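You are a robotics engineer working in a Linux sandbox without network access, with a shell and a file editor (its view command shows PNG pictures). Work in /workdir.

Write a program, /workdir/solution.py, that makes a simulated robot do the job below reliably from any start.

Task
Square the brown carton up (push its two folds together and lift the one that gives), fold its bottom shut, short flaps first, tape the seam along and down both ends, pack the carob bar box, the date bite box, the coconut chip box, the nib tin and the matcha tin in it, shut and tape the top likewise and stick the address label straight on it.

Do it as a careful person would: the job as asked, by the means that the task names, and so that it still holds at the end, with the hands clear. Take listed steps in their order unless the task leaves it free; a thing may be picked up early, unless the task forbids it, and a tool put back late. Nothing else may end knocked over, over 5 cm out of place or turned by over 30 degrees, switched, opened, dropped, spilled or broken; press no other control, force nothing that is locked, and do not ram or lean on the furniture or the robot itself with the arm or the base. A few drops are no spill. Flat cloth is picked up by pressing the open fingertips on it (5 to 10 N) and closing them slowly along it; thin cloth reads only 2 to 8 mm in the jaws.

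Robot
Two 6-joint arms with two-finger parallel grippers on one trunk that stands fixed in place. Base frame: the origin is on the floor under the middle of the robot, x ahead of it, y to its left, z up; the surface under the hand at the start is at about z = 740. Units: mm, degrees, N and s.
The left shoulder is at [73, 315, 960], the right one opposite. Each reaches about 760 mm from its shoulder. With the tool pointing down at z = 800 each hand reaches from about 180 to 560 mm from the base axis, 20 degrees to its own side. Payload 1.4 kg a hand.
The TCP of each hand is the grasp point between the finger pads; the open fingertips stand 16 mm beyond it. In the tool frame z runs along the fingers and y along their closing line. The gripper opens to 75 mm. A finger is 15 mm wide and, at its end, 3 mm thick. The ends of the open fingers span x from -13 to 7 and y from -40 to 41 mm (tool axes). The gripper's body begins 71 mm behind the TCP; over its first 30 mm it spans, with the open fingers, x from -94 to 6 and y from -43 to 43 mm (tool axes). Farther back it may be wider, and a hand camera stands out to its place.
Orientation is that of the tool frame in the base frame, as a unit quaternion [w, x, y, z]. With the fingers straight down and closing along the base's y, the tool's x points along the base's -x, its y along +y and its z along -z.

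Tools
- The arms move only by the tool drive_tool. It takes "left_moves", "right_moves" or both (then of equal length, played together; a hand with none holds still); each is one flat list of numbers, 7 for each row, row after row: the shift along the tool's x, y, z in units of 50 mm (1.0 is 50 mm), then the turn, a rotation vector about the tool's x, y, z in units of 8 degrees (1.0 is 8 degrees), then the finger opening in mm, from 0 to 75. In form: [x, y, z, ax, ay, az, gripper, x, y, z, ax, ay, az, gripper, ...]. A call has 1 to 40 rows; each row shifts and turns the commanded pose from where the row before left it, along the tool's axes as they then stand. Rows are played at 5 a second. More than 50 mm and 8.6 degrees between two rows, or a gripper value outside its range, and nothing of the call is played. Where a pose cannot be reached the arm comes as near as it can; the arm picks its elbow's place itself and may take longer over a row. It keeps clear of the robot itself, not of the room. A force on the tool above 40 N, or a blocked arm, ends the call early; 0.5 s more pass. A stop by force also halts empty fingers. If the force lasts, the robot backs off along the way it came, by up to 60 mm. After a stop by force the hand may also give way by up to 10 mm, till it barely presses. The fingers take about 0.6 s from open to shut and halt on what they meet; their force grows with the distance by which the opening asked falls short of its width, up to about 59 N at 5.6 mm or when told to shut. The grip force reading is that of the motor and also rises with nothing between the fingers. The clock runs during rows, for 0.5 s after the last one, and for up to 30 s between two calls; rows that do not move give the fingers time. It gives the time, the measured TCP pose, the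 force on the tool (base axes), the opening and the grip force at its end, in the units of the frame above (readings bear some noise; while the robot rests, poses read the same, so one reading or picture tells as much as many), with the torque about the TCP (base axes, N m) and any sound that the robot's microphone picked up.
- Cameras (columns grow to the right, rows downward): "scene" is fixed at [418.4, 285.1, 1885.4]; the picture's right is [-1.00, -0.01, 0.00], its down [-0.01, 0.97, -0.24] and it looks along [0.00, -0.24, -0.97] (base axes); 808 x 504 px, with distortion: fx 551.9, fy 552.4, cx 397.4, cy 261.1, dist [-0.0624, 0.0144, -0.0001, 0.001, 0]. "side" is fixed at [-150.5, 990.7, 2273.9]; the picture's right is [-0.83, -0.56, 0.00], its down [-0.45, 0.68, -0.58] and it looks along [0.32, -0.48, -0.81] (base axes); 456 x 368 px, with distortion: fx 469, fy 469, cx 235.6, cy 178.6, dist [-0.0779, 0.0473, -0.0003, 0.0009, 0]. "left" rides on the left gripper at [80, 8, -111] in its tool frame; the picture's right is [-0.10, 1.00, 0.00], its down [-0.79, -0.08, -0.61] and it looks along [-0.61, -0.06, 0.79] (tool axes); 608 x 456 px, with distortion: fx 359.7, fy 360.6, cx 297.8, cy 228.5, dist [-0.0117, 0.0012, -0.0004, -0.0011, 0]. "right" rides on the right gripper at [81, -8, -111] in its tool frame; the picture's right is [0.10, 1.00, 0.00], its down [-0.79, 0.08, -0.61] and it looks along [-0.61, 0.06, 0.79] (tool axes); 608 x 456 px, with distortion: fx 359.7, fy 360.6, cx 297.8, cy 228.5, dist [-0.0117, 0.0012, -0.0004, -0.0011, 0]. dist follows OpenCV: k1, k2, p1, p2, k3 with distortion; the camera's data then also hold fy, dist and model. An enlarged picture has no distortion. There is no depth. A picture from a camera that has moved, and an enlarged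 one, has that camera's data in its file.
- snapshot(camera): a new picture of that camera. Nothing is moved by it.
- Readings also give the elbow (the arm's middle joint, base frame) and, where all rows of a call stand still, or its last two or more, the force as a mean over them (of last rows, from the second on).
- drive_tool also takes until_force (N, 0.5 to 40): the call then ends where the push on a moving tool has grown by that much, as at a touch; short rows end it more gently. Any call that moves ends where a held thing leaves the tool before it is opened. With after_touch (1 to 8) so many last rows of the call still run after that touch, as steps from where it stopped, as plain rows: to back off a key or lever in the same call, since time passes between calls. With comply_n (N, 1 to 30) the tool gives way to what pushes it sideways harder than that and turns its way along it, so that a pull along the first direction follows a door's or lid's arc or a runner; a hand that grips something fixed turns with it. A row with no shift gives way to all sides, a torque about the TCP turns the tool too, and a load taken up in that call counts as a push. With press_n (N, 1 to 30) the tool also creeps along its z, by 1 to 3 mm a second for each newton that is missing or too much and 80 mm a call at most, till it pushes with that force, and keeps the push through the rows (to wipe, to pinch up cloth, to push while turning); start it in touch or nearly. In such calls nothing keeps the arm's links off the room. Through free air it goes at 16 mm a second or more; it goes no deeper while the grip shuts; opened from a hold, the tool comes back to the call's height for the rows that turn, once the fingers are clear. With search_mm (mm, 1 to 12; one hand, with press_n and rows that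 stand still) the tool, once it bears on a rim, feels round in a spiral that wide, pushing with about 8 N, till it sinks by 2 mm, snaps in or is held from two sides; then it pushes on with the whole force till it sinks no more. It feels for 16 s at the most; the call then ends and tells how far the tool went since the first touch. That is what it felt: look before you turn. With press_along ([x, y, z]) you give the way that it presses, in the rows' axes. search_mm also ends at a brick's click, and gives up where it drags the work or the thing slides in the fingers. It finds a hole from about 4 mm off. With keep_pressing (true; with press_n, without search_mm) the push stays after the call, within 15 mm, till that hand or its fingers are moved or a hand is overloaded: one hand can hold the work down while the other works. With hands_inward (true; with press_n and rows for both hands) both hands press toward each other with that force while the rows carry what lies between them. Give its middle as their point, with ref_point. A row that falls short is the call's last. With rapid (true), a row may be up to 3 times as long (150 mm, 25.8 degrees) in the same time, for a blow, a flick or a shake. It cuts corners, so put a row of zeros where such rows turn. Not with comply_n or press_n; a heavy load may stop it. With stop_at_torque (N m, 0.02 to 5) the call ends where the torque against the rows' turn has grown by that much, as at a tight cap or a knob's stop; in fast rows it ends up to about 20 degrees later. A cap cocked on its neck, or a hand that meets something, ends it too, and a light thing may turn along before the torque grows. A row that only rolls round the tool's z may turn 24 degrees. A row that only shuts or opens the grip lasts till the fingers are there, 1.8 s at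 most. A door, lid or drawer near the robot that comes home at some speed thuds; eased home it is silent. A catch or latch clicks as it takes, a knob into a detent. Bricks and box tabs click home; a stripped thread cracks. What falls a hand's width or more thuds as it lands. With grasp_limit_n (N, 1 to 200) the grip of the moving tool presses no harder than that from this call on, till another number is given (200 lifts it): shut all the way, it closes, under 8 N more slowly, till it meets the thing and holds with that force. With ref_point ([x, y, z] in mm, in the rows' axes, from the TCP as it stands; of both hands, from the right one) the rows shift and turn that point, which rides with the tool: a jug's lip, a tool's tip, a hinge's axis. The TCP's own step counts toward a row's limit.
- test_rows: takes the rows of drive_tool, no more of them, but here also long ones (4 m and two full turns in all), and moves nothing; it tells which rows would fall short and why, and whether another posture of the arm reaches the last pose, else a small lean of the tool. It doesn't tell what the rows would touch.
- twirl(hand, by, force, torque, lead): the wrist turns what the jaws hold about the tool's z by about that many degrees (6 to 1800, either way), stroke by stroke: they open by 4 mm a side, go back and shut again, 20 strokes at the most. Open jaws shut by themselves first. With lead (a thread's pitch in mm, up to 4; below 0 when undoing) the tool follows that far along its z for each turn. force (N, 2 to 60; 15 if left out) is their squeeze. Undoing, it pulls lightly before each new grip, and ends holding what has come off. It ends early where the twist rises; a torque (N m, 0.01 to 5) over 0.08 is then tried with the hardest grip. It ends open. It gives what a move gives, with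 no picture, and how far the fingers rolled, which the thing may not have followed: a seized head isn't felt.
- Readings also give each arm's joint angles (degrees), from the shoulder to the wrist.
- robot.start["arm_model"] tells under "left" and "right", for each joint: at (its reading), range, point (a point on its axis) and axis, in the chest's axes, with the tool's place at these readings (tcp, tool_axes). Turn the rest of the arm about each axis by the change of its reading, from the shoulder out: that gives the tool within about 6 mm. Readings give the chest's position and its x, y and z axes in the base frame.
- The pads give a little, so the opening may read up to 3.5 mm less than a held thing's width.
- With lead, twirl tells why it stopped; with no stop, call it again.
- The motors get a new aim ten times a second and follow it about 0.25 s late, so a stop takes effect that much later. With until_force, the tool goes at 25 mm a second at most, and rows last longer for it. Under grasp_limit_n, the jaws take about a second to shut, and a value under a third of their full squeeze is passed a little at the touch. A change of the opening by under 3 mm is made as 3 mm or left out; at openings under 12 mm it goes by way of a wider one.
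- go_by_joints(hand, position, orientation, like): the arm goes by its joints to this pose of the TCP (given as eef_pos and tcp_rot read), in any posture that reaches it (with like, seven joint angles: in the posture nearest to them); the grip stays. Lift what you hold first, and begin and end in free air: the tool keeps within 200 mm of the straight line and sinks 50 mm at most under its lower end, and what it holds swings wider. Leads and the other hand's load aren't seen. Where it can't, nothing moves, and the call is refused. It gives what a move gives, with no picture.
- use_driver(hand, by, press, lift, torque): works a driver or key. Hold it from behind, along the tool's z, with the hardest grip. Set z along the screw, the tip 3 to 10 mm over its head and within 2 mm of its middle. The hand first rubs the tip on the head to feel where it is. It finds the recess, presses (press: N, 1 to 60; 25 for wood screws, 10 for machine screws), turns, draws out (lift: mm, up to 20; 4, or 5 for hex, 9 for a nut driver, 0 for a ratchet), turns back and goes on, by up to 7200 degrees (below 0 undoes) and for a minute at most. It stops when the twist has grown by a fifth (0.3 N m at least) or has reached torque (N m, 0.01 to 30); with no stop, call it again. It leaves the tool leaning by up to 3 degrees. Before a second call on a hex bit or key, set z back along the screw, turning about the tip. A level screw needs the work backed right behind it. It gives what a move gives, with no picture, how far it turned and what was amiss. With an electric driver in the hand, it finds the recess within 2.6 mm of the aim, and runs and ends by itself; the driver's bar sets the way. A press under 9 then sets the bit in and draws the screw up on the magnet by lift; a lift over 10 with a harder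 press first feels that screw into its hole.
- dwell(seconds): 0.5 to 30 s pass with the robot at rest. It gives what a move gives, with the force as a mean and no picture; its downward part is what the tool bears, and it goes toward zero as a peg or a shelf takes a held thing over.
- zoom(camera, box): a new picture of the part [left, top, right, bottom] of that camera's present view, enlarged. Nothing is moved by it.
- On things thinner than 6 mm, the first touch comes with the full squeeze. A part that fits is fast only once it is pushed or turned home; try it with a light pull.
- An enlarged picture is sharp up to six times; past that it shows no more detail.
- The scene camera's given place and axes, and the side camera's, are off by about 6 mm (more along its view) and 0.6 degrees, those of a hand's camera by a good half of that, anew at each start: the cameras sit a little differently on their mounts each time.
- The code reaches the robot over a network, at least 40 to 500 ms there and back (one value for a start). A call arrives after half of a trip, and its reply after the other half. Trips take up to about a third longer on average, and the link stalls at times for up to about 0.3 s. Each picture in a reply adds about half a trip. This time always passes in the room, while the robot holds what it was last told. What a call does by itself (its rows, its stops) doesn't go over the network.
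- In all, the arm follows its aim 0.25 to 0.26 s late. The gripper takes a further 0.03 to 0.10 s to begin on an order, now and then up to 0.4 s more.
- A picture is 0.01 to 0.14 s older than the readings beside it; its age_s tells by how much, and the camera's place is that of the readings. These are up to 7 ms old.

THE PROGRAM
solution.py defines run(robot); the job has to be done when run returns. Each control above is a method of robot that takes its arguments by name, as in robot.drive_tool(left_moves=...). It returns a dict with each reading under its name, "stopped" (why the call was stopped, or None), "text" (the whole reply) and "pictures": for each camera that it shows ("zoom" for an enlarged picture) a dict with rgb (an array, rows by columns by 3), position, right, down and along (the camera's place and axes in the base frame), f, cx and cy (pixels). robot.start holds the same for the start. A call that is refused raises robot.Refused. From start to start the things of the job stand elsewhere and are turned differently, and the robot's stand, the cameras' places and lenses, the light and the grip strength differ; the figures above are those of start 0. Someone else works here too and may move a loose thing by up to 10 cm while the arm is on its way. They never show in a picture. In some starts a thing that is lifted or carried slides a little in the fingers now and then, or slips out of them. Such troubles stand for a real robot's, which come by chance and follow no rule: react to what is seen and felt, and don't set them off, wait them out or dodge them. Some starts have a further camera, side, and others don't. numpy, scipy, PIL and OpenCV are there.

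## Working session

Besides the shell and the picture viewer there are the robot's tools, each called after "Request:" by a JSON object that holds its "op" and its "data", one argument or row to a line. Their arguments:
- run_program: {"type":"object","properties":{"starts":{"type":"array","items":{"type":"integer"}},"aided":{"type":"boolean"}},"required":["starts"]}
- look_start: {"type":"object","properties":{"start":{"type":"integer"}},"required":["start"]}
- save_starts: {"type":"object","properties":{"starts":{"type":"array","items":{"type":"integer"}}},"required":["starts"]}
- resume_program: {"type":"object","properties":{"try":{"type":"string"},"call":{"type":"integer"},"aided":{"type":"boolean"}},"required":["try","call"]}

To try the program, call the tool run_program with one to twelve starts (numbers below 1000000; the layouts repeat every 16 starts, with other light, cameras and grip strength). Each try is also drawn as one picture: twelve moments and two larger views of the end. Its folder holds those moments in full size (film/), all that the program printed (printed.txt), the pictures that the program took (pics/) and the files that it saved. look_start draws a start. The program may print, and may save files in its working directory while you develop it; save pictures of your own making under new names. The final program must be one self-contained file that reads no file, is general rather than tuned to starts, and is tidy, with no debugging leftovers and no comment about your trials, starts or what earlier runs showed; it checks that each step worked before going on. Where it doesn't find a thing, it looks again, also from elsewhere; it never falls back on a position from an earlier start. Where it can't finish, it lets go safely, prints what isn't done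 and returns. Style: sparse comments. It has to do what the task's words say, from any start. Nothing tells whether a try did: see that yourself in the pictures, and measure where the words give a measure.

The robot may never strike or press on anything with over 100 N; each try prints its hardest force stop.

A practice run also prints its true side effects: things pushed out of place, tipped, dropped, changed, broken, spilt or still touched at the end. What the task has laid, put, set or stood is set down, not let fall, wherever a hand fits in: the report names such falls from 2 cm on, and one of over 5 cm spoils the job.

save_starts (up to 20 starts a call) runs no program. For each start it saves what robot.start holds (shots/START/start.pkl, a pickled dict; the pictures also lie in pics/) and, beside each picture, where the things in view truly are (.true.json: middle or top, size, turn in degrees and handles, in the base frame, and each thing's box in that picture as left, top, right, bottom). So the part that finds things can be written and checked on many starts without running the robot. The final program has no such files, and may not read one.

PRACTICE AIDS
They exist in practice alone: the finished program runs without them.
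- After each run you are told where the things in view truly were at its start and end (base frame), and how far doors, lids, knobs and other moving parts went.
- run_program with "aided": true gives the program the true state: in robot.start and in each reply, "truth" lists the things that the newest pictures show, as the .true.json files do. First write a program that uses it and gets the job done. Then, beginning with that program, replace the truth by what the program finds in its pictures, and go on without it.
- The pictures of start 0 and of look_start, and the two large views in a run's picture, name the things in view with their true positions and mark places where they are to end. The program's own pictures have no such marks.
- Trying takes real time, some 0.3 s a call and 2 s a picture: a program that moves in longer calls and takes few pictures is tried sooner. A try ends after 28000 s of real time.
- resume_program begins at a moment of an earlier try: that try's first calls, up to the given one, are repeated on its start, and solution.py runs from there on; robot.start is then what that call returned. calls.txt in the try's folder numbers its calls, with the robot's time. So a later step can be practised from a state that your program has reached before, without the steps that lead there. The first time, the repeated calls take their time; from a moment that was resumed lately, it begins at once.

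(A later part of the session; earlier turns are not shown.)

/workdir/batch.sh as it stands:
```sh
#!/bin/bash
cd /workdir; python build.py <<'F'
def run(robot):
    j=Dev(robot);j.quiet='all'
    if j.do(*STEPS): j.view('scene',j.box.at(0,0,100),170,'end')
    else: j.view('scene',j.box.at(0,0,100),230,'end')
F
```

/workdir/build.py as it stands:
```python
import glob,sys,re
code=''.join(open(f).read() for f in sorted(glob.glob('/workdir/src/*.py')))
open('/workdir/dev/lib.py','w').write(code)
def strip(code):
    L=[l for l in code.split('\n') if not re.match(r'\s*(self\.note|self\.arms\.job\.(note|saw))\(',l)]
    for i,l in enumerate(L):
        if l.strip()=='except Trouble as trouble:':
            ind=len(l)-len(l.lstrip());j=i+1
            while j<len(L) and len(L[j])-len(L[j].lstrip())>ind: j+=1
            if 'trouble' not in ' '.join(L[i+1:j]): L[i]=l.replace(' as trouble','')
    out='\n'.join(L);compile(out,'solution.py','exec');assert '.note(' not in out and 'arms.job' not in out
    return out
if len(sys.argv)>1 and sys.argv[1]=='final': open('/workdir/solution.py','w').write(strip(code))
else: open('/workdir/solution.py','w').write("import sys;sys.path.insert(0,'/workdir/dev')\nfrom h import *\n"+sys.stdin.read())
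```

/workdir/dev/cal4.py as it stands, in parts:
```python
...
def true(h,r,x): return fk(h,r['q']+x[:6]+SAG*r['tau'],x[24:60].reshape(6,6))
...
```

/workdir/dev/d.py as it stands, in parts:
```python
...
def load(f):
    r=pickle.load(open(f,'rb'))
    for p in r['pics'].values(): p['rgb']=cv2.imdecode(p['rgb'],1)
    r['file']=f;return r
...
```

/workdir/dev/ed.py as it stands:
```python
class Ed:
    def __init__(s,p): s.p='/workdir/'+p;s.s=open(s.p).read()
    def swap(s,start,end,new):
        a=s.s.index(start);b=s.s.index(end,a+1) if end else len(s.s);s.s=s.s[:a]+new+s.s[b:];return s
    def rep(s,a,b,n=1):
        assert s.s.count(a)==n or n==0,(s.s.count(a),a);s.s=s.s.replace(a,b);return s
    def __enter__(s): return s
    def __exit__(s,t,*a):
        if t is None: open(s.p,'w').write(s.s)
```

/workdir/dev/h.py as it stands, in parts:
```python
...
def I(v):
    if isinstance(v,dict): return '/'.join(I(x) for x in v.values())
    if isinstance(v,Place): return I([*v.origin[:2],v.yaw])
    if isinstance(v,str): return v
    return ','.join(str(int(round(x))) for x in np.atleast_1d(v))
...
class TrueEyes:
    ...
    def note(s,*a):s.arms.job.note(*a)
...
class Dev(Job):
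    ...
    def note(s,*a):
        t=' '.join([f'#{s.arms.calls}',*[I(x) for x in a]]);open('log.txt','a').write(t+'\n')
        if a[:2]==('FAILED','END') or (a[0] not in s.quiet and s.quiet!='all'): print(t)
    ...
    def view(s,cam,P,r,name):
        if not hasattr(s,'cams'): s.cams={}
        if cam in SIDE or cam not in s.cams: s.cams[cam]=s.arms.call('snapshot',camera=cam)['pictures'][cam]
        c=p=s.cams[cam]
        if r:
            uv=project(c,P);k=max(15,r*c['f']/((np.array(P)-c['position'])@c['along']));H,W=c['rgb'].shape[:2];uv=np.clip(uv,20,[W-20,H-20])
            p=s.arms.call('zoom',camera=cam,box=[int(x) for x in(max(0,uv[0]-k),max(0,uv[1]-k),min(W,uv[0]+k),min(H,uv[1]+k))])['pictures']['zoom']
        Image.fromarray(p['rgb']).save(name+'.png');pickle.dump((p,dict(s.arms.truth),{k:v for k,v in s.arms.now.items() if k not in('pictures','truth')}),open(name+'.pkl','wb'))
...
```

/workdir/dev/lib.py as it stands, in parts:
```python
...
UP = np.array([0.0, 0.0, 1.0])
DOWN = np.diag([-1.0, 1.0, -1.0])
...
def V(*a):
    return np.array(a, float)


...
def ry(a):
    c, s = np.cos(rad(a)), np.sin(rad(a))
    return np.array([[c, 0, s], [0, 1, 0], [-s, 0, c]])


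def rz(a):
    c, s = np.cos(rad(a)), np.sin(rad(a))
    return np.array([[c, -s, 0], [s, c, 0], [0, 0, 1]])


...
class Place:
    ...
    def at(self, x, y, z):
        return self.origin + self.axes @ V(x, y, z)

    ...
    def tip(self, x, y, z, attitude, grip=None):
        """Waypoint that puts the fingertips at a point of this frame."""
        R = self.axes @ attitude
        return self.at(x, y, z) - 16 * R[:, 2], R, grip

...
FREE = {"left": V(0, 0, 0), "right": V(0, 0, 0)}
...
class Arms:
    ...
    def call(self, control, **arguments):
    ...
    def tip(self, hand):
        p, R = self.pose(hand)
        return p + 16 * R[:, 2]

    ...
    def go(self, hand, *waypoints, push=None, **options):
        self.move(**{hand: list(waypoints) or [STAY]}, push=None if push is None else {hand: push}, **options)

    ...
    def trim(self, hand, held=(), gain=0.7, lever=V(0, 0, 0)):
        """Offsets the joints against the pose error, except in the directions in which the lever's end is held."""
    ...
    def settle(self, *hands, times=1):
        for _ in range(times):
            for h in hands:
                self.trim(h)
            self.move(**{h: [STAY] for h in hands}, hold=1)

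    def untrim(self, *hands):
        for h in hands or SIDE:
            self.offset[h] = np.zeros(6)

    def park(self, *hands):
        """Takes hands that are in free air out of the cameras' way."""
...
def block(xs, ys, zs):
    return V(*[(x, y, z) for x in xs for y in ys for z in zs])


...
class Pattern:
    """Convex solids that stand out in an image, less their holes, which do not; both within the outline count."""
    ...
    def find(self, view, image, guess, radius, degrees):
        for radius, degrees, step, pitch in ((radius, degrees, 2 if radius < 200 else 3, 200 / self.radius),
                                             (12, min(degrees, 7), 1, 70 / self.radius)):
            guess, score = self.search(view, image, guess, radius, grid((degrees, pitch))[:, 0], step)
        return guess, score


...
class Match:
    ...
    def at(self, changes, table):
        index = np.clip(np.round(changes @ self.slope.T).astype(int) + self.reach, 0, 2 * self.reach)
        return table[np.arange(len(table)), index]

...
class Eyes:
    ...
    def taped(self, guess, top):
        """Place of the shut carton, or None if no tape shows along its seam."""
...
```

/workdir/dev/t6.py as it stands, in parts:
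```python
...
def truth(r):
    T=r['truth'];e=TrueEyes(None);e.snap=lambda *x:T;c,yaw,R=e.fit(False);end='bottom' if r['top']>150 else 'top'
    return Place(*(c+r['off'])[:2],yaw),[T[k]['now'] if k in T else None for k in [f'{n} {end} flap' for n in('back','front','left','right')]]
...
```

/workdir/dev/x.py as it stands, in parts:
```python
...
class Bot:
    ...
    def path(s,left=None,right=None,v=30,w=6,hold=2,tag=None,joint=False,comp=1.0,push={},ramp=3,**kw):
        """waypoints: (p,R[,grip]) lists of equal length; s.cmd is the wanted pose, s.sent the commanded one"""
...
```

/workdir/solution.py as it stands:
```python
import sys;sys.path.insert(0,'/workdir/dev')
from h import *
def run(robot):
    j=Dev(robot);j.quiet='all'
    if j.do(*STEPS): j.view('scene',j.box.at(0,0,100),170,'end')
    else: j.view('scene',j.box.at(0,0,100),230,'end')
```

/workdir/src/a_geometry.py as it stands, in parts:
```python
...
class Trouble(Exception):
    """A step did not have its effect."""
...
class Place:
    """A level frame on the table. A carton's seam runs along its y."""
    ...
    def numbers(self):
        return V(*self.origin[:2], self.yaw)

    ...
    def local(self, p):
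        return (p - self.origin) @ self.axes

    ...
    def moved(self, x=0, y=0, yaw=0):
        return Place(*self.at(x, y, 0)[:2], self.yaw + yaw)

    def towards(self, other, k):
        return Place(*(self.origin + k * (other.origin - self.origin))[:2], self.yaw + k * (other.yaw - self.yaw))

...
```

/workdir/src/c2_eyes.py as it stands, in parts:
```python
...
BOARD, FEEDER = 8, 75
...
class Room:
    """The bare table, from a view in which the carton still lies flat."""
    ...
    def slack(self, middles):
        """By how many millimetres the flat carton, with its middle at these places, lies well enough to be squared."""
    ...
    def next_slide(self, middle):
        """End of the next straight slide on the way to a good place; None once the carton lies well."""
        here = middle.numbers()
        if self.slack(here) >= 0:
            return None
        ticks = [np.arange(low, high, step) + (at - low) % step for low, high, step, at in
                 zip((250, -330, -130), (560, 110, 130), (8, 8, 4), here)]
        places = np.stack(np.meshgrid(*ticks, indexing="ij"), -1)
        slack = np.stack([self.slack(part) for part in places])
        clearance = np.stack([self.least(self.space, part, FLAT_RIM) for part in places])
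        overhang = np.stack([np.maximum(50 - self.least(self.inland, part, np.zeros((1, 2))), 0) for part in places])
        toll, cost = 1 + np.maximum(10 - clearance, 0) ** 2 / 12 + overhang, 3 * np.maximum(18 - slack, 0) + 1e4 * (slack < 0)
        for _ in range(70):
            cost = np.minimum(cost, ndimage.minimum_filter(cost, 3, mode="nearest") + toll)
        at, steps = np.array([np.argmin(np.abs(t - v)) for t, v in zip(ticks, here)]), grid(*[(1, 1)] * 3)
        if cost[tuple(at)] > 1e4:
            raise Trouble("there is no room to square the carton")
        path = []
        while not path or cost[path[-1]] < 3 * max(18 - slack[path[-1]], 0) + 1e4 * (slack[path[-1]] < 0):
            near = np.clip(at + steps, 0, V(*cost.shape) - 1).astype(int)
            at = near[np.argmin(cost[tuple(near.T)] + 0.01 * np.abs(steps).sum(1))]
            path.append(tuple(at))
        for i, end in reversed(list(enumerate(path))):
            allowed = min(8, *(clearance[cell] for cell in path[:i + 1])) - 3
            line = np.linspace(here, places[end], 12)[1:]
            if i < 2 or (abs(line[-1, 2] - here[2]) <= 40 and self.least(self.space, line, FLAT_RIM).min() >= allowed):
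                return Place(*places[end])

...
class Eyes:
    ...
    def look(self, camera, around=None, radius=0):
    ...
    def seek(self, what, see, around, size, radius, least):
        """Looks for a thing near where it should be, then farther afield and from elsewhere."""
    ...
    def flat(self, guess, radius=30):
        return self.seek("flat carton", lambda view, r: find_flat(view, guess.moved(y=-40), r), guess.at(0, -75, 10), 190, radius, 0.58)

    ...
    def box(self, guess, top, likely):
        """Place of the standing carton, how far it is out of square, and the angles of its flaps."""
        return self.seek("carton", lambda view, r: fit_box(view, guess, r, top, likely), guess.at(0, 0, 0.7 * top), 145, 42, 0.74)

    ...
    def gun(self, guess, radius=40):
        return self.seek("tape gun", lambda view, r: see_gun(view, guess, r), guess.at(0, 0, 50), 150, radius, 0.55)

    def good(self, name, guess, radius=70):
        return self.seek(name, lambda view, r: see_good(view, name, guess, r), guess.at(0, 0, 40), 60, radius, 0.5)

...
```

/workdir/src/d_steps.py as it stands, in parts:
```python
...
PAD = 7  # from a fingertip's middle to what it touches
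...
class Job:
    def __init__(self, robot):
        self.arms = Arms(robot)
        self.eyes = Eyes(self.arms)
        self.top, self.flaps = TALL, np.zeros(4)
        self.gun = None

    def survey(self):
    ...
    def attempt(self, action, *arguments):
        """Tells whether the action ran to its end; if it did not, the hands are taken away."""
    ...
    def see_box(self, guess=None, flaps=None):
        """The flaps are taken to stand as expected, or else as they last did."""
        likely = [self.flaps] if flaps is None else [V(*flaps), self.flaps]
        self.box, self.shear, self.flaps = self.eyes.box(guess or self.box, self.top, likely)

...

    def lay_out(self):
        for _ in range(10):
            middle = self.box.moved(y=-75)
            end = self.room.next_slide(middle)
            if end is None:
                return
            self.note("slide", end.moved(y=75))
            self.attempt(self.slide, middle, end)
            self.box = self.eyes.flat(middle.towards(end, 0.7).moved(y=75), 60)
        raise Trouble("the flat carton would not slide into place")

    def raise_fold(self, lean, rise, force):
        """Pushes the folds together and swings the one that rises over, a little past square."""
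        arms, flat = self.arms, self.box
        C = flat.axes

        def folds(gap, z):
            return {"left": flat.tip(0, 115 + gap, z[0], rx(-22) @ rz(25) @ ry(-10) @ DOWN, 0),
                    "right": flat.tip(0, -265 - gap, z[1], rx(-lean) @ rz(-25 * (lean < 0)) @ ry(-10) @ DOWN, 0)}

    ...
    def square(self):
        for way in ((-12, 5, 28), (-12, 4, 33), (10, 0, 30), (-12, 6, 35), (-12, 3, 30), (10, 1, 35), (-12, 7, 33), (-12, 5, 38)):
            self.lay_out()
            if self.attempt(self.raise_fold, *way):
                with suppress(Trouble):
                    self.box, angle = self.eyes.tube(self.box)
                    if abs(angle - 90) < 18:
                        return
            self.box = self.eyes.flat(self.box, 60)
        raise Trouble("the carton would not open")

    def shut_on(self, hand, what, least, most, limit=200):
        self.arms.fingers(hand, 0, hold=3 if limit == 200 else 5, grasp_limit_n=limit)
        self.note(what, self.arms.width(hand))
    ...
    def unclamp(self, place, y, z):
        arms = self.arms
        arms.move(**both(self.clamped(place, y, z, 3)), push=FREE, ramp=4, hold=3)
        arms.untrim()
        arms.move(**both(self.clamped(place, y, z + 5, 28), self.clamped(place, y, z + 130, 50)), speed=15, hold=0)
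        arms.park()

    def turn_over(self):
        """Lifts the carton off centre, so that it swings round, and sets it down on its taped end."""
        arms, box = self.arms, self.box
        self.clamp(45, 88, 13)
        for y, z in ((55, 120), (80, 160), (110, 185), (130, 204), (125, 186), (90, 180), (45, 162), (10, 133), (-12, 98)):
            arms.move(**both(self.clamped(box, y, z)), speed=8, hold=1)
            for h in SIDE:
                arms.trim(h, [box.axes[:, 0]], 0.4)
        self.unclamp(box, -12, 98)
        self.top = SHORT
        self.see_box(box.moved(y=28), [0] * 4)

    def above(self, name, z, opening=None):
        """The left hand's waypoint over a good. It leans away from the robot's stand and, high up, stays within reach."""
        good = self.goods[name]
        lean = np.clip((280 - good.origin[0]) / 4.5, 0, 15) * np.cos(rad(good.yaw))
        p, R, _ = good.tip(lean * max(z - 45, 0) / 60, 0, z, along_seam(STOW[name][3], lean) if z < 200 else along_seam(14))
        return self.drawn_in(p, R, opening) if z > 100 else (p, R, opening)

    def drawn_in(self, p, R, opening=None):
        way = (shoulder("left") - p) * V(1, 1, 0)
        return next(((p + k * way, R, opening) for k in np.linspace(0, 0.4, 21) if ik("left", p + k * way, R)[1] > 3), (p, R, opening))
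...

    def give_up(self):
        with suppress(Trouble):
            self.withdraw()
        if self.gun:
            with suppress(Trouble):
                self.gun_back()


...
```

```bash
cd /workdir && python build.py <<'E'
def run(robot):
    j=Dev(robot);a=j.arms;P=Place(400,-255,0);A=ry(-10)@DOWN
    a.go('right',P.tip(0,25,100,A,0),by_joints=True);a.go('right',P.tip(0,25,20,A));a.settle('right')
    a.go('right',P.tip(0,25,-3,A),speed=4);print(a.tip('right'))
    a.go('right',P.tip(0,-10,-2,A),speed=4,push=V(0,-8,0),hold=5);print(a.tip('right'),a.now['right_wrist_force'])
    a.go('right',P.tip(0,25,10,A),P.tip(0,25,100,A),push=V(0,0,0));a.park();a.call('snapshot',camera='scene');print(a.truth['tape gun board']['centre'])
E
```

```text
(no output)
```

Request:
{"op": "resume_program", "data": {
  "try": "128_start15",
  "call": 69,
  "aided": true
}}

```text
start 15: the program crashed; ended at 119 s after 0 calls; force stops 0; side effects: none; picture: runs/129_start15/film.png
truly, at the start (base frame, mm): brown carton middle [383.0, 9.0, 742.0], turned 7.0 degrees; carob bar box middle [325.0, 270.0, 764.0], turned -94.0 degrees; brown carton inside top [388.0, -35.0, 818.0], turned 7.0 degrees; date bite box middle [405.0, 264.0, 766.0], turned -94.0 degrees; coconut chip box middle [479.0, 259.0, 766.0], turned -94.0 degrees; nib tin middle [555.0, 298.0, 767.0], turned -94.0 degrees; matcha tin middle [548.0, 208.0, 767.0], turned -94.0 degrees; address label middle [726.0, -378.0, 815.0], turned -107.0 degrees; brown carton left bottom flap middle [358.0, -80.0, 748.0], turned to 0.0 degrees (shut 90.0, open 0.0); brown carton left wall middle [348.0, 5.0, 748.0], turned to 2.0 degrees (shut 90.0, open 0.0); snack board middle [435.0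, 262.0, 744.0], turned -94.0 degrees; brown carton front bottom flap middle [394.0, -79.0, 742.0], turned to 0.0 degrees (shut 90.0, open 0.0); brown carton left top flap middle [338.0, 89.0, 748.0], turned to 0.0 degrees (shut 90.0, open 0.0); brown carton front top flap middle [373.0, 97.0, 742.0], turned to 0.0 degrees (shut 90.0, open 0.0); brown carton back top flap middle [521.0, 115.0, 751.0], turned to 0.0 degrees (shut 90.0, open 0.0); brown carton right top flap middle [557.0, 115.0, 744.0], turned to -0.0 degrees (shut 90.0, open 0.0)
truly, at the end (base frame, mm): brown carton middle [383.0, 9.0, 742.0], turned 7.0 degrees; carob bar box middle [325.0, 270.0, 764.0], turned -94.0 degrees; brown carton inside top [388.0, -35.0, 818.0], turned 7.0 degrees; date bite box middle [405.0, 264.0, 766.0], turned -94.0 degrees; coconut chip box middle [479.0, 259.0, 766.0], turned -94.0 degrees; nib tin middle [555.0, 298.0, 767.0], turned -94.0 degrees; matcha tin middle [548.0, 208.0, 767.0], turned -94.0 degrees; address label middle [726.0, -378.0, 815.0], turned -107.0 degrees; red tape gun middle [452.0, -329.0, 777.0], turned 7.0 degrees; tape gun board middle [453.0, -324.0, 744.0], turned -93.0 degrees; snack board middle [435.0, 262.0, 744.0], turned -94.0 degrees; brown carton left bottom flap middle [358.0, -80.0, 748.0], turned to 0.0 degrees (shut 90.0, open 0.0); brown carton left top flap middle [338.0, 89.0, 748.0], turned to 0.0 degrees (shut 90.0, open 0.0); brown carton front bottom flap middle [394.0, -79.0, 742.0], turned to 0.0 degrees (shut 90.0, open 0.0); brown carton front top flap middle [373.0, 97.0, 742.0], turned to 0.0 degrees (shut 90.0, open 0.0); brown carton back top flap middle [521.0, 115.0, 751.0], turned to 0.0 degrees (shut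 90.0, open 0.0)
truly, parts that move: brown carton left bottom flap turns from 90 (shut) to 0 (open) degrees: 0 at the start, 0 to 0 on the way, 0 at the end; brown carton left wall turns from 90 (shut) to 0 (open) degrees: 2 at the start, 2 to 2 on the way, 2 at the end; brown carton front bottom flap turns from 90 (shut) to 0 (open) degrees: 0 at the start, 0 to 0 on the way, 0 at the end; brown carton left top flap turns from 90 (shut) to 0 (open) degrees: 0 at the start, 0 to 0 on the way, 0 at the end; brown carton front top flap turns from 90 (shut) to 0 (open) degrees: 0 at the start, 0 to 0 on the way, 0 at the end; brown carton back top flap turns from 90 (shut) to 0 (open) degrees: 0 at the start, 0 to 0 on the way, 0 at the end; brown carton right top flap turns from 90 (shut) to 0 (open) degrees: -0 at the start, -0 to -0 on the way, -0 at the end; brown carton back wall turns from 90 (shut) to 0 (open) degrees: 178 at the start, 178 to 178 on the way, 178 at the end
resumed at 69 err 6.88
Traceback (most recent call last):
  File "solution.py", line 4, in run
    j=Dev(robot);a=j.arms;P=Place(400,-255,0);A=ry(-10)@DOWN
  File "/workdir/dev/h.py", line 130, in __init__
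    print('resumed at',s.arms.calls,'err',round(best[0],2));assert best[0]<6
                                                                   ^^^^^^^^^
AssertionError
```

```bash
cd /workdir && sed -i 's/assert best\[0\]<6/assert best[0]<15/' dev/h.py
```

```text
(no output)
```

Request:
{"op": "resume_program", "data": {
  "try": "128_start15",
  "call": 69,
  "aided": true
}}

```text
start 15: the program ran to its end; ended at 138 s after 10 calls; force stops 0; side effects: none; picture: runs/130_start15/film.png
truly, at the start (base frame, mm): brown carton middle [383.0, 9.0, 742.0], turned 7.0 degrees; carob bar box middle [325.0, 270.0, 764.0], turned -94.0 degrees; brown carton inside top [388.0, -35.0, 818.0], turned 7.0 degrees; date bite box middle [405.0, 264.0, 766.0], turned -94.0 degrees; coconut chip box middle [479.0, 259.0, 766.0], turned -94.0 degrees; nib tin middle [555.0, 298.0, 767.0], turned -94.0 degrees; matcha tin middle [548.0, 208.0, 767.0], turned -94.0 degrees; address label middle [726.0, -378.0, 815.0], turned -107.0 degrees; brown carton left bottom flap middle [358.0, -80.0, 748.0], turned to 0.0 degrees (shut 90.0, open 0.0); brown carton left wall middle [348.0, 5.0, 748.0], turned to 2.0 degrees (shut 90.0, open 0.0); snack board middle [435.0, 262.0, 744.0], turned -94.0 degrees; brown carton front bottom flap middle [394.0, -79.0, 742.0], turned to 0.0 degrees (shut 90.0, open 0.0); brown carton left top flap middle [338.0, 89.0, 748.0], turned to 0.0 degrees (shut 90.0, open 0.0); brown carton front top flap middle [373.0, 97.0, 742.0], turned to 0.0 degrees (shut 90.0, open 0.0); brown carton back top flap middle [521.0, 115.0, 751.0], turned to 0.0 degrees (shut 90.0, open 0.0); brown carton right top flap middle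 [557.0, 115.0, 744.0], turned to -0.0 degrees (shut 90.0, open 0.0)
truly, at the end (base frame, mm): carob bar box middle [325.0, 270.0, 764.0], turned -94.0 degrees; brown carton inside top [388.0, -35.0, 818.0], turned 7.0 degrees; date bite box middle [405.0, 264.0, 766.0], turned -94.0 degrees; coconut chip box middle [479.0, 259.0, 766.0], turned -94.0 degrees; nib tin middle [555.0, 298.0, 767.0], turned -94.0 degrees; matcha tin middle [548.0, 208.0, 767.0], turned -94.0 degrees; address label middle [726.0, -378.0, 815.0], turned -107.0 degrees; red tape gun middle [453.0, -333.0, 777.0], turned 8.0 degrees; tape gun board middle [454.0, -328.0, 744.0], turned -92.0 degrees; snack board middle [435.0, 262.0, 744.0], turned -94.0 degrees; brown carton left bottom flap middle [358.0, -80.0, 748.0], turned to 0.0 degrees (shut 90.0, open 0.0); brown carton front bottom flap middle [394.0, -79.0, 742.0], turned to 0.0 degrees (shut 90.0, open 0.0); brown carton left top flap middle [338.0, 89.0, 748.0], turned to 0.0 degrees (shut 90.0, open 0.0); brown carton front top flap middle [373.0, 97.0, 742.0], turned to 0.0 degrees (shut 90.0, open 0.0); brown carton left wall middle [348.0, 5.0, 748.0], turned to 2.0 degrees (shut 90.0, open 0.0); brown carton back top flap middle [521.0, 115.0, 751.0], turned to 0.0 degrees (shut 90.0, open 0.0)
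truly, parts that move: brown carton left bottom flap turns from 90 (shut) to 0 (open) degrees: 0 at the start, 0 to 0 on the way, 0 at the end; brown carton left wall turns from 90 (shut) to 0 (open) degrees: 2 at the start, 2 to 2 on the way, 2 at the end; brown carton front bottom flap turns from 90 (shut) to 0 (open) degrees: 0 at the start, 0 to 0 on the way, 0 at the end; brown carton left top flap turns from 90 (shut) to 0 (open) degrees: 0 at the start, 0 to 0 on the way, 0 at the end; brown carton front top flap turns from 90 (shut) to 0 (open) degrees: 0 at the start, 0 to 0 on the way, 0 at the end; brown carton back top flap turns from 90 (shut) to 0 (open) degrees: 0 at the start, 0 to 0 on the way, 0 at the end; brown carton right top flap turns from 90 (shut) to 0 (open) degrees: -0 at the start, -0 to -0 on the way, -0 at the end; brown carton back bottom flap turns from 90 (shut) to 0 (open) degrees: 0 at the start, 0 to 0 on the way, 0 at the end
resumed at 69 err 6.88
[ 393.8 -230.8  741.7]
[ 400.8 -259.8  742.6] [2.9, 9.9, 2.5]
[454.0, -328.0, 744.0]
```

```bash
cd /workdir/dev && python - <<'E'
from d import *
import json
seen={}
for f in sorted(glob.glob('../shots/*/pics/*.true.json')):
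    T=json.load(open(f));T=T if isinstance(T,list) else T.get('things',T)
    D={t['name']:t for t in T}
    for k in('tape gun board','snack board','label feeder','red tape gun'):
        if k in D and k not in seen: seen[k]=1;print(D[k])
    if 'tape gun board' in D and 'red tape gun' in D and 'scene' in f:
        g,b=D['red tape gun'],D['tape gun board'];print(f[9:12],I(Place(*g['centre'][:2],g['yaw']).local(V(*b['centre']))),I(b['yaw']+90-g['yaw']),end=' ; ')
E
sed -n 1,12p ../runs/130_start15/calls.txt | cut -c1-80 | tail -3
```

```text
{'name': 'snack board', 'centre': [440.0, 314.0, 744.0], 'size': [190.0, 300.0, 8.0], 'yaw': -88.0, 'tilt': 0, 'foot_top_z': [740.0, 748.0], 'box': [-17, 124, 159, 330]}
10 19.7 s drive_tool
11 19.9 s snapshot
12 22.5 s drive_tool
```

```bash
cd /workdir/dev && python - <<'E'
from d import *
for f in sorted(glob.glob('../runs/12[368]_*/saw_005[6-9]_gun.pkl'))[::2]:
    D=pickle.load(open(f,'rb'))['truth']
    if 'tape gun board' in D and 'red tape gun' in D:
        g,b=D['red tape gun'],D['tape gun board'];print(f[8:19],I(Place(*g['centre'][:2],g['yaw']).local(V(*b['centre']))),I(b['yaw']+90-g['yaw']),b['size'],g['size'])
E
```

```text
123_start10 2,6,4 -10 [170.0, 330.0, 8.0] [307.0, 125.0, 58.0]
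123_start4/ 2,6,4 -10 [170.0, 330.0, 8.0] [307.0, 125.0, 58.0]
123_start5/ 2,6,4 -10 [170.0, 330.0, 8.0] [307.0, 125.0, 58.0]
123_start6/ 3,6,4 -10 [170.0, 330.0, 8.0] [307.0, 125.0, 58.0]
123_start7/ 2,5,4 -10 [170.0, 330.0, 8.0] [307.0, 125.0, 58.0]
123_start8/ 1,6,4 -10 [170.0, 330.0, 8.0] [307.0, 125.0, 58.0]
126_start0/ 3,6,4 -10 [170.0, 330.0, 8.0] [307.0, 125.0, 58.0]
126_start1/ 3,6,4 -10 [170.0, 330.0, 8.0] [307.0, 125.0, 58.0]
126_start12 2,6,4 -10 [170.0, 330.0, 8.0] [307.0, 125.0, 58.0]
126_start2/ 2,6,4 -10 [170.0, 330.0, 8.0] [307.0, 125.0, 58.0]
126_start3/ 2,6,4 -10 [170.0, 330.0, 8.0] [307.0, 125.0, 58.0]
126_start9/ 3,6,4 -10 [170.0, 330.0, 8.0] [307.0, 125.0, 58.0]
128_start13 2,6,4 -10 [170.0, 330.0, 8.0] [307.0, 125.0, 58.0]
128_start15 2,5,4 -10 [170.0, 330.0, 8.0] [307.0, 125.0, 58.0]
```

```bash
cd /workdir && python - <<'E'
import sys;sys.path.insert(0,'dev')
from ed import Ed
with Ed('src/c2_eyes.py') as e:
    e.rep('''SLOTS = ''','''GUN_BOARD = Pattern([block((-165, 165), (-85, 85), [BOARD])], border=10)
SLOTS = ''')
    e.rep('''        """End of the next straight slide on the way to a good place; None once the carton lies well."""
        here = middle.numbers()
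        if self.slack(here) >= 0:
            return None
''','''        """End of the next straight slide on the way to a good place; None if there is no way."""
        here = middle.numbers()
''')
    e.rep('''            raise Trouble("there is no room to square the carton")
''','''            return None
''')
    e.rep('''            path.append(tuple(at))
''','''            path.append(tuple(at))
        if min(clearance[cell] for cell in path) < min(clearance[path[0]], 0) - 5:
            return None
''')
    e.rep('''    def good(self, name''','''    def board(self, guess):
        return self.seek("tape gun's board", lambda view, r: GUN_BOARD.find(view, 1 - view.brown.astype(np.float32), guess, r, 20),
                         guess.at(0, 0, BOARD), 170, 60, 0.55)

    def good(self, name''')
with Ed('src/d_steps.py') as e:
    e.rep("        self.gun = None\n","        self.gun = self.board_home = None\n")
    e.swap('    def lay_out(self):','    def raise_fold','''    def shove_board(self, by):
        """Pushes the gun's board sideways with two spread fingertips."""
        arms, s = self.arms, np.sign(by)

        def tips(y, z):
            return self.board.tip(0, y - s * (85 + PAD), z, rz(-90 * s) @ DOWN, 70)

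        arms.go("right", tips(-18 * s, 110), by_joints=True, hold=0)
        arms.go("right", tips(-18 * s, 20), speed=15)
        arms.settle("right")
        arms.go("right", tips(-18 * s, -2), speed=4)
        arms.go("right", tips(by, -2), speed=4, push=6 * s * self.board.axes[:, 1], ramp=6)
        for _ in range(2):
            arms.trim("right", [UP])
            arms.go("right")
        arms.untrim("right")
        arms.go("right", tips(by - 20 * s, 8), tips(by - 20 * s, 110), speed=10, hold=0, push=FREE["right"])
        arms.park("right")

    def move_board(self, goal):
        for _ in range(5):
            self.board = self.eyes.board(self.board)
            by = self.board.local(goal.origin)[1]
            if abs(by) < 9:
                self.gun = self.eyes.gun(self.board.moved(yaw=10))
                return
            self.attempt(self.shove_board, by)
            self.board = self.board.moved(y=0.7 * by)
        raise Trouble("the tape gun's board would not move")

    def make_room(self):
        if self.board_home:
            raise Trouble("there is no room to square the carton")
        self.board = self.board_home = self.eyes.board(self.gun.moved(yaw=-10))
        self.move_board(self.board.moved(y=-70))
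        self.box = self.eyes.flat(self.box)
        self.room = Room(self.eyes.look("scene"), self.box)

    def board_back(self):
        if self.board_home:
            self.move_board(self.board_home)

    def lay_out(self):
        """Slides the flat carton to where it can be squared. If it is cramped, the gun's board makes way."""
        for _ in range(12):
            middle = self.box.moved(y=-75)
            if self.room.slack(middle.numbers()) >= 0:
                return
            end = self.room.next_slide(middle)
            if end is None:
                self.make_room()
                continue
            self.note("slide", end.moved(y=75))
            self.attempt(self.slide, middle, end)
            self.box = self.eyes.flat(middle.towards(end, 0.7).moved(y=75), 60)
        raise Trouble("the flat carton would not slide into place")

''')
    e.rep('''                    if abs(angle - 90) < 18:
                        return
            self.box''','''                    if abs(angle - 90) < 18:
                        break
            self.box''')
    e.rep('''            self.box = self.eyes.flat(self.box, 60)
        raise Trouble("the carton would not open")
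''','''            self.box = self.eyes.flat(self.box, 60)
        else:
            raise Trouble("the carton would not open")
        self.board_back()
''')
    e.swap('    def give_up','def run(','''    def give_up(self):
        for step in (self.withdraw, self.board_back, self.gun_back)[:3 if self.gun else 1]:
            with suppress(Trouble):
                step()


''')
E
python build.py <<'E'
def run(robot):
    j=Dev(robot);j.board_home=None;j.quiet=('slide lag','folds','squeezed','lag','over')
    j.do('square','stand')
E
```

```text
(no output)
```

Request:
{"op": "resume_program", "data": {
  "try": "128_start15",
  "call": 69,
  "aided": true
}}

```text
start 15: the program ran to its end; ended at 436 s after 134 calls; force stops 0; side effects: none; picture: runs/131_start15/film.png
truly, at the start (base frame, mm): brown carton middle [383.0, 9.0, 742.0], turned 7.0 degrees; carob bar box middle [325.0, 270.0, 764.0], turned -94.0 degrees; brown carton inside top [388.0, -35.0, 818.0], turned 7.0 degrees; date bite box middle [405.0, 264.0, 766.0], turned -94.0 degrees; coconut chip box middle [479.0, 259.0, 766.0], turned -94.0 degrees; nib tin middle [555.0, 298.0, 767.0], turned -94.0 degrees; matcha tin middle [548.0, 208.0, 767.0], turned -94.0 degrees; address label middle [726.0, -378.0, 815.0], turned -107.0 degrees; brown carton left bottom flap middle [358.0, -80.0, 748.0], turned to 0.0 degrees (shut 90.0, open 0.0); brown carton left wall middle [348.0, 5.0, 748.0], turned to 2.0 degrees (shut 90.0, open 0.0); snack board middle [435.0, 262.0, 744.0], turned -94.0 degrees; brown carton front bottom flap middle [394.0, -79.0, 742.0], turned to 0.0 degrees (shut 90.0, open 0.0); brown carton left top flap middle [338.0, 89.0, 748.0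], turned to 0.0 degrees (shut 90.0, open 0.0); brown carton front top flap middle [373.0, 97.0, 742.0], turned to 0.0 degrees (shut 90.0, open 0.0); brown carton back top flap middle [521.0, 115.0, 751.0], turned to 0.0 degrees (shut 90.0, open 0.0); brown carton right top flap middle [557.0, 115.0, 744.0], turned to -0.0 degrees (shut 90.0, open 0.0)
truly, at the end (base frame, mm): brown carton middle [294.0, -14.0, 866.0], turned -78.0 degrees; carob bar box middle [325.0, 270.0, 764.0], turned -94.0 degrees; brown carton inside top [369.0, 2.0, 911.0], turned -78.0 degrees; date bite box middle [405.0, 264.0, 766.0], turned -94.0 degrees; coconut chip box middle [479.0, 259.0, 766.0], turned -94.0 degrees; nib tin middle [555.0, 298.0, 767.0], turned -94.0 degrees; matcha tin middle [548.0, 208.0, 767.0], turned -94.0 degrees; address label middle [726.0, -378.0, 815.0], turned -107.0 degrees; brown carton right bottom flap middle [392.0, -106.0, 951.0], turned to 0.1 degrees (shut 90.0, open 0.0); brown carton left bottom flap middle [346.0, 113.0, 951.0], turned to 0.2 degrees (shut 90.0, open 0.0); brown carton right wall middle [392.0, -106.0, 866.0], turned to 90.9 degrees (shut 90.0, open 0.0); brown carton left wall middle [346.0, 113.0, 866.0], turned to 90.9 degrees (shut 90.0, open 0.0); red tape gun middle [463.0, -323.0, 777.0], turned 6.0 degrees; brown carton front bottom flap middle [294.0, -14.0, 955.0], turned to 0.1 degrees (shut 90.0, open 0.0); snack board middle [435.0, 262.0, 744.0], turned -94.0 degrees; tape gun board middle [464.0, -317.0, 744.0], turned -94.0 degrees
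truly, parts that move: brown carton left bottom flap turns from 90 (shut) to 0 (open) degrees: 0 at the start, 0 to 0.2 on the way, 0.2 at the end; brown carton left wall turns from 90 (shut) to 0 (open) degrees: 2 at the start, 2 to 135 on the way, 90.9 at the end; brown carton front bottom flap turns from 90 (shut) to 0 (open) degrees: 0 at the start, 0 to 0.1 on the way, 0.1 at the end; brown carton left top flap turns from 90 (shut) to 0 (open) degrees: 0 at the start, 0 to 2 on the way, 1.3 at the end; brown carton front top flap turns from 90 (shut) to 0 (open) degrees: 0 at the start, 0 to 0.3 on the way, 0.3 at the end; brown carton back top flap turns from 90 (shut) to 0 (open) degrees: 0 at the start, 0 to 2.6 on the way, 1 at the end; brown carton right top flap turns from 90 (shut) to 0 (open) degrees: -0 at the start, -0.1 to -0 on the way, -0.1 at the end; brown carton back bottom flap turns from 90 (shut) to 0 (open) degrees: 0 at the start, -33.6 to 19.5 on the way, 1.8 at the end
resumed at 69 err 0.0
#70 saw tape gun's board scene 459,-340,-3 0.84 err 2,7,-10
#71 saw tape gun's board scene 459,-340,-3 0.84 err 2,7,-10
#82 saw tape gun's board scene 462,-410,-3 0.83 err 2,7,-10
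#83 saw tape gun scene 458,-415,8 0.85 err -2,2,1
#84 saw flat carton scene 388,-9,97 0.81 err 0,0,0
#85 slide 400,-23,57
#98 saw flat carton scene 398,-33,60 0.81 err 0,0,0
#98 slide 437,-16,20
#111 saw flat carton scene 442,-22,22 0.80 err 0,1,0
#111 slide 428,-18,14
#124 saw flat carton scene 434,-21,18 0.81 err 0,1,0
#136 FAILED raise_fold the fold did not rise
#144 saw flat carton scene 428,-18,20 0.81 err 0,0,0
#144 slide 430,-16,12
#157 saw flat carton scene 438,-19,9 0.82 err 0,1,0
#178 saw opened carton scene 433,-39,8 93 0.89 err 0,-3,0 true l92 b-1 - l0 r0
#179 saw tape gun's board scene 462,-410,-3 0.83 err 2,7,-10
#190 saw tape gun's board scene 470,-333,-4 0.85 err 2,8,-10
#191 saw tape gun scene 466,-339,6 0.85 err -2,2,0
#195 flap 3
#198 !! reach right 2 425,-6,1040 47,42,35,86,102,-55
#203 saw carton scene 375,-13,12 0 3,0,0,3 0.84 err 1,2,0 true l91 b2 f0 l0 r0
```

```bash
cd /workdir; for d in runs/12[368]_* runs/131_*; do echo "--- $d $(grep -E 'saw flat' $d/log.txt | tail -1 | cut -d' ' -f6)"; grep -E '^#[0-9]+ (folds|squeezed|lag|FAILED raise)' $d/log.txt | cut -d' ' -f2- | cut -c1-70 | tr '\n' '|' | sed 's/|folds/\nfolds/g'; echo; done
```

```text
--- runs/123_start10 381,21,10
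folds -1,4 -4,112,0 0,-255,9|squeezed -4,109,0 -5,-250,18 -3,21,10 -1,-22,0|lag 4,-10,5|FAILED raise_fold the fold did not rise
folds -1,10 -11,87,3 -2,-223,24|FAILED raise_fold a finger slipped over the fold
folds -1,0 -2,113,0 0,-256,2|squeezed -3,112,1 -6,-248,9 -4,23,11 6,-26,-1|lag 5,12,-3|
--- runs/123_start4 434,-66,13
folds -1,2 -4,116,1 1,-251,4|squeezed -7,116,1 14,-243,12 -5,19,9 6,-19,-3|lag 0,48,-20|FAILED raise_fold the fold did not rise
folds -1,2 -5,122,0 -1,-244,4|squeezed -5,119,1 16,-236,10 -5,24,12 6,-22,-2|lag 1,8,-5|
--- runs/123_start5 364,25,7
folds 0,1 -3,116,1 -6,-253,4|squeezed -3,113,2 -9,-248,12 -4,21,10 2,-21,-4|lag 6,15,-5|
--- runs/123_start6 372,72,-1
folds 2,3 -2,109,3 -3,-259,8|squeezed -3,107,3 -16,-254,18 -3,21,9 -1,-22,-3|lag 7,18,-6|
--- runs/123_start7 428,-5,18
folds 1,1 -5,114,2 6,-253,4|squeezed -11,115,3 21,-243,13 -8,20,10 10,-20,-2|lag 0,51,-20|FAILED raise_fold the fold did not rise
folds 1,1 -3,114,2 2,-253,3|squeezed -11,116,3 29,-239,16 -8,22,12 13,-21,-2|lag 1,12,-5|
--- runs/123_start8 425,-32,-4
folds -1,0 -3,111,0 -3,-255,5|squeezed -3,107,0 -4,-250,15 -2,22,9 -1,-21,-4|lag 5,16,-7|
--- runs/126_start0 426,75,1
folds 4,3 -2,112,5 -3,-259,7|squeezed -2,111,5 -21,-252,16 -4,21,9 2,-22,-3|lag 6,16,-7|
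--- runs/126_start1 385,77,-4
folds 2,3 -1,111,5 -6,-258,9|squeezed -2,108,4 -18,-254,17 -3,21,9 0,-22,-4|lag 13,55,-16|FAILED raise_fold the fold did not rise
folds 2,3 -2,109,4 -9,-260,7|squeezed -2,105,4 -40,-253,18 4,25,9 -4,-24,-2|lag 6,18,-6|
--- runs/126_start12 388,-110,12
folds 3,1 -1,113,4 1,-256,3|squeezed -5,113,4 18,-250,10 -4,21,8 8,-20,-3|lag -6,50,-28|FAILED raise_fold the fold did not rise
folds 3,1 -1,113,4 2,-256,3|squeezed -7,115,5 22,-246,7 -4,24,10 6,-23,-2|lag -1,10,-6|
--- runs/126_start2 409,87,13
folds 2,3 -3,112,3 -1,-256,7|FAILED raise_fold stopped in row 7 (left hand): the force on the tool 
folds 2,3 -4,112,3 -1,-257,6|squeezed -5,111,4 -1,-247,17 -9,27,15 7,-29,-1|lag 2,13,-6|
--- runs/126_start3 435,77,13
folds 1,1 -4,112,1 -3,-254,3|squeezed -5,110,1 1,-247,14 -6,20,10 7,-23,-3|lag 4,13,-7|
--- runs/126_start9 411,-26,-9
folds -1,1 -5,109,-1 2,-256,7|squeezed -5,106,0 -1,-252,16 0,23,13 -3,-22,-3|lag 7,18,-6|
--- runs/128_start11 267,-243,-66

--- runs/128_start13 432,-41,-6
folds -2,2 -3,112,-1 -4,-254,6|squeezed -4,109,-1 -4,-249,16 -1,23,11 -2,-21,-3|lag 5,15,-5|
--- runs/128_start14 265,-224,-23

--- runs/128_start15 388,-9,97

--- runs/131_start15 438,-19,9
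folds 3,1 -4,116,4 3,-254,4|squeezed -8,116,5 18,-244,13 -7,21,10 9,-20,-2|lag 0,52,-19|FAILED raise_fold the fold did not rise
folds 3,1 -3,114,4 -1,-255,3|squeezed -5,113,5 8,-245,12 -4,26,11 4,-25,-2|lag 4,12,-6|
```

```bash
cd /workdir && python - <<'E'
import sys;sys.path.insert(0,'dev')
from ed import Ed
with Ed('src/d_steps.py') as e:
    e.rep('''    def turn_over(self):
''','''    def swing_round(self):
''')
    e.rep('''        self.unclamp(box, -12, 98)
        self.top = SHORT
        self.see_box(box.moved(y=28), [0] * 4)
''','''        self.unclamp(box, -12, 98)

    def turn_over(self):
        for _ in range(3):
            done, self.top = self.attempt(self.swing_round), SHORT
            with suppress(Trouble):
                if done:
                    return self.see_box(self.box.moved(y=28), [0] * 4)
            self.box, self.top = self.eyes.taped(self.box, TALL), TALL
            if not self.box:
                break
        raise Trouble("the carton would not turn over")
''')
E
./batch.sh
```

```text
(no output)
```

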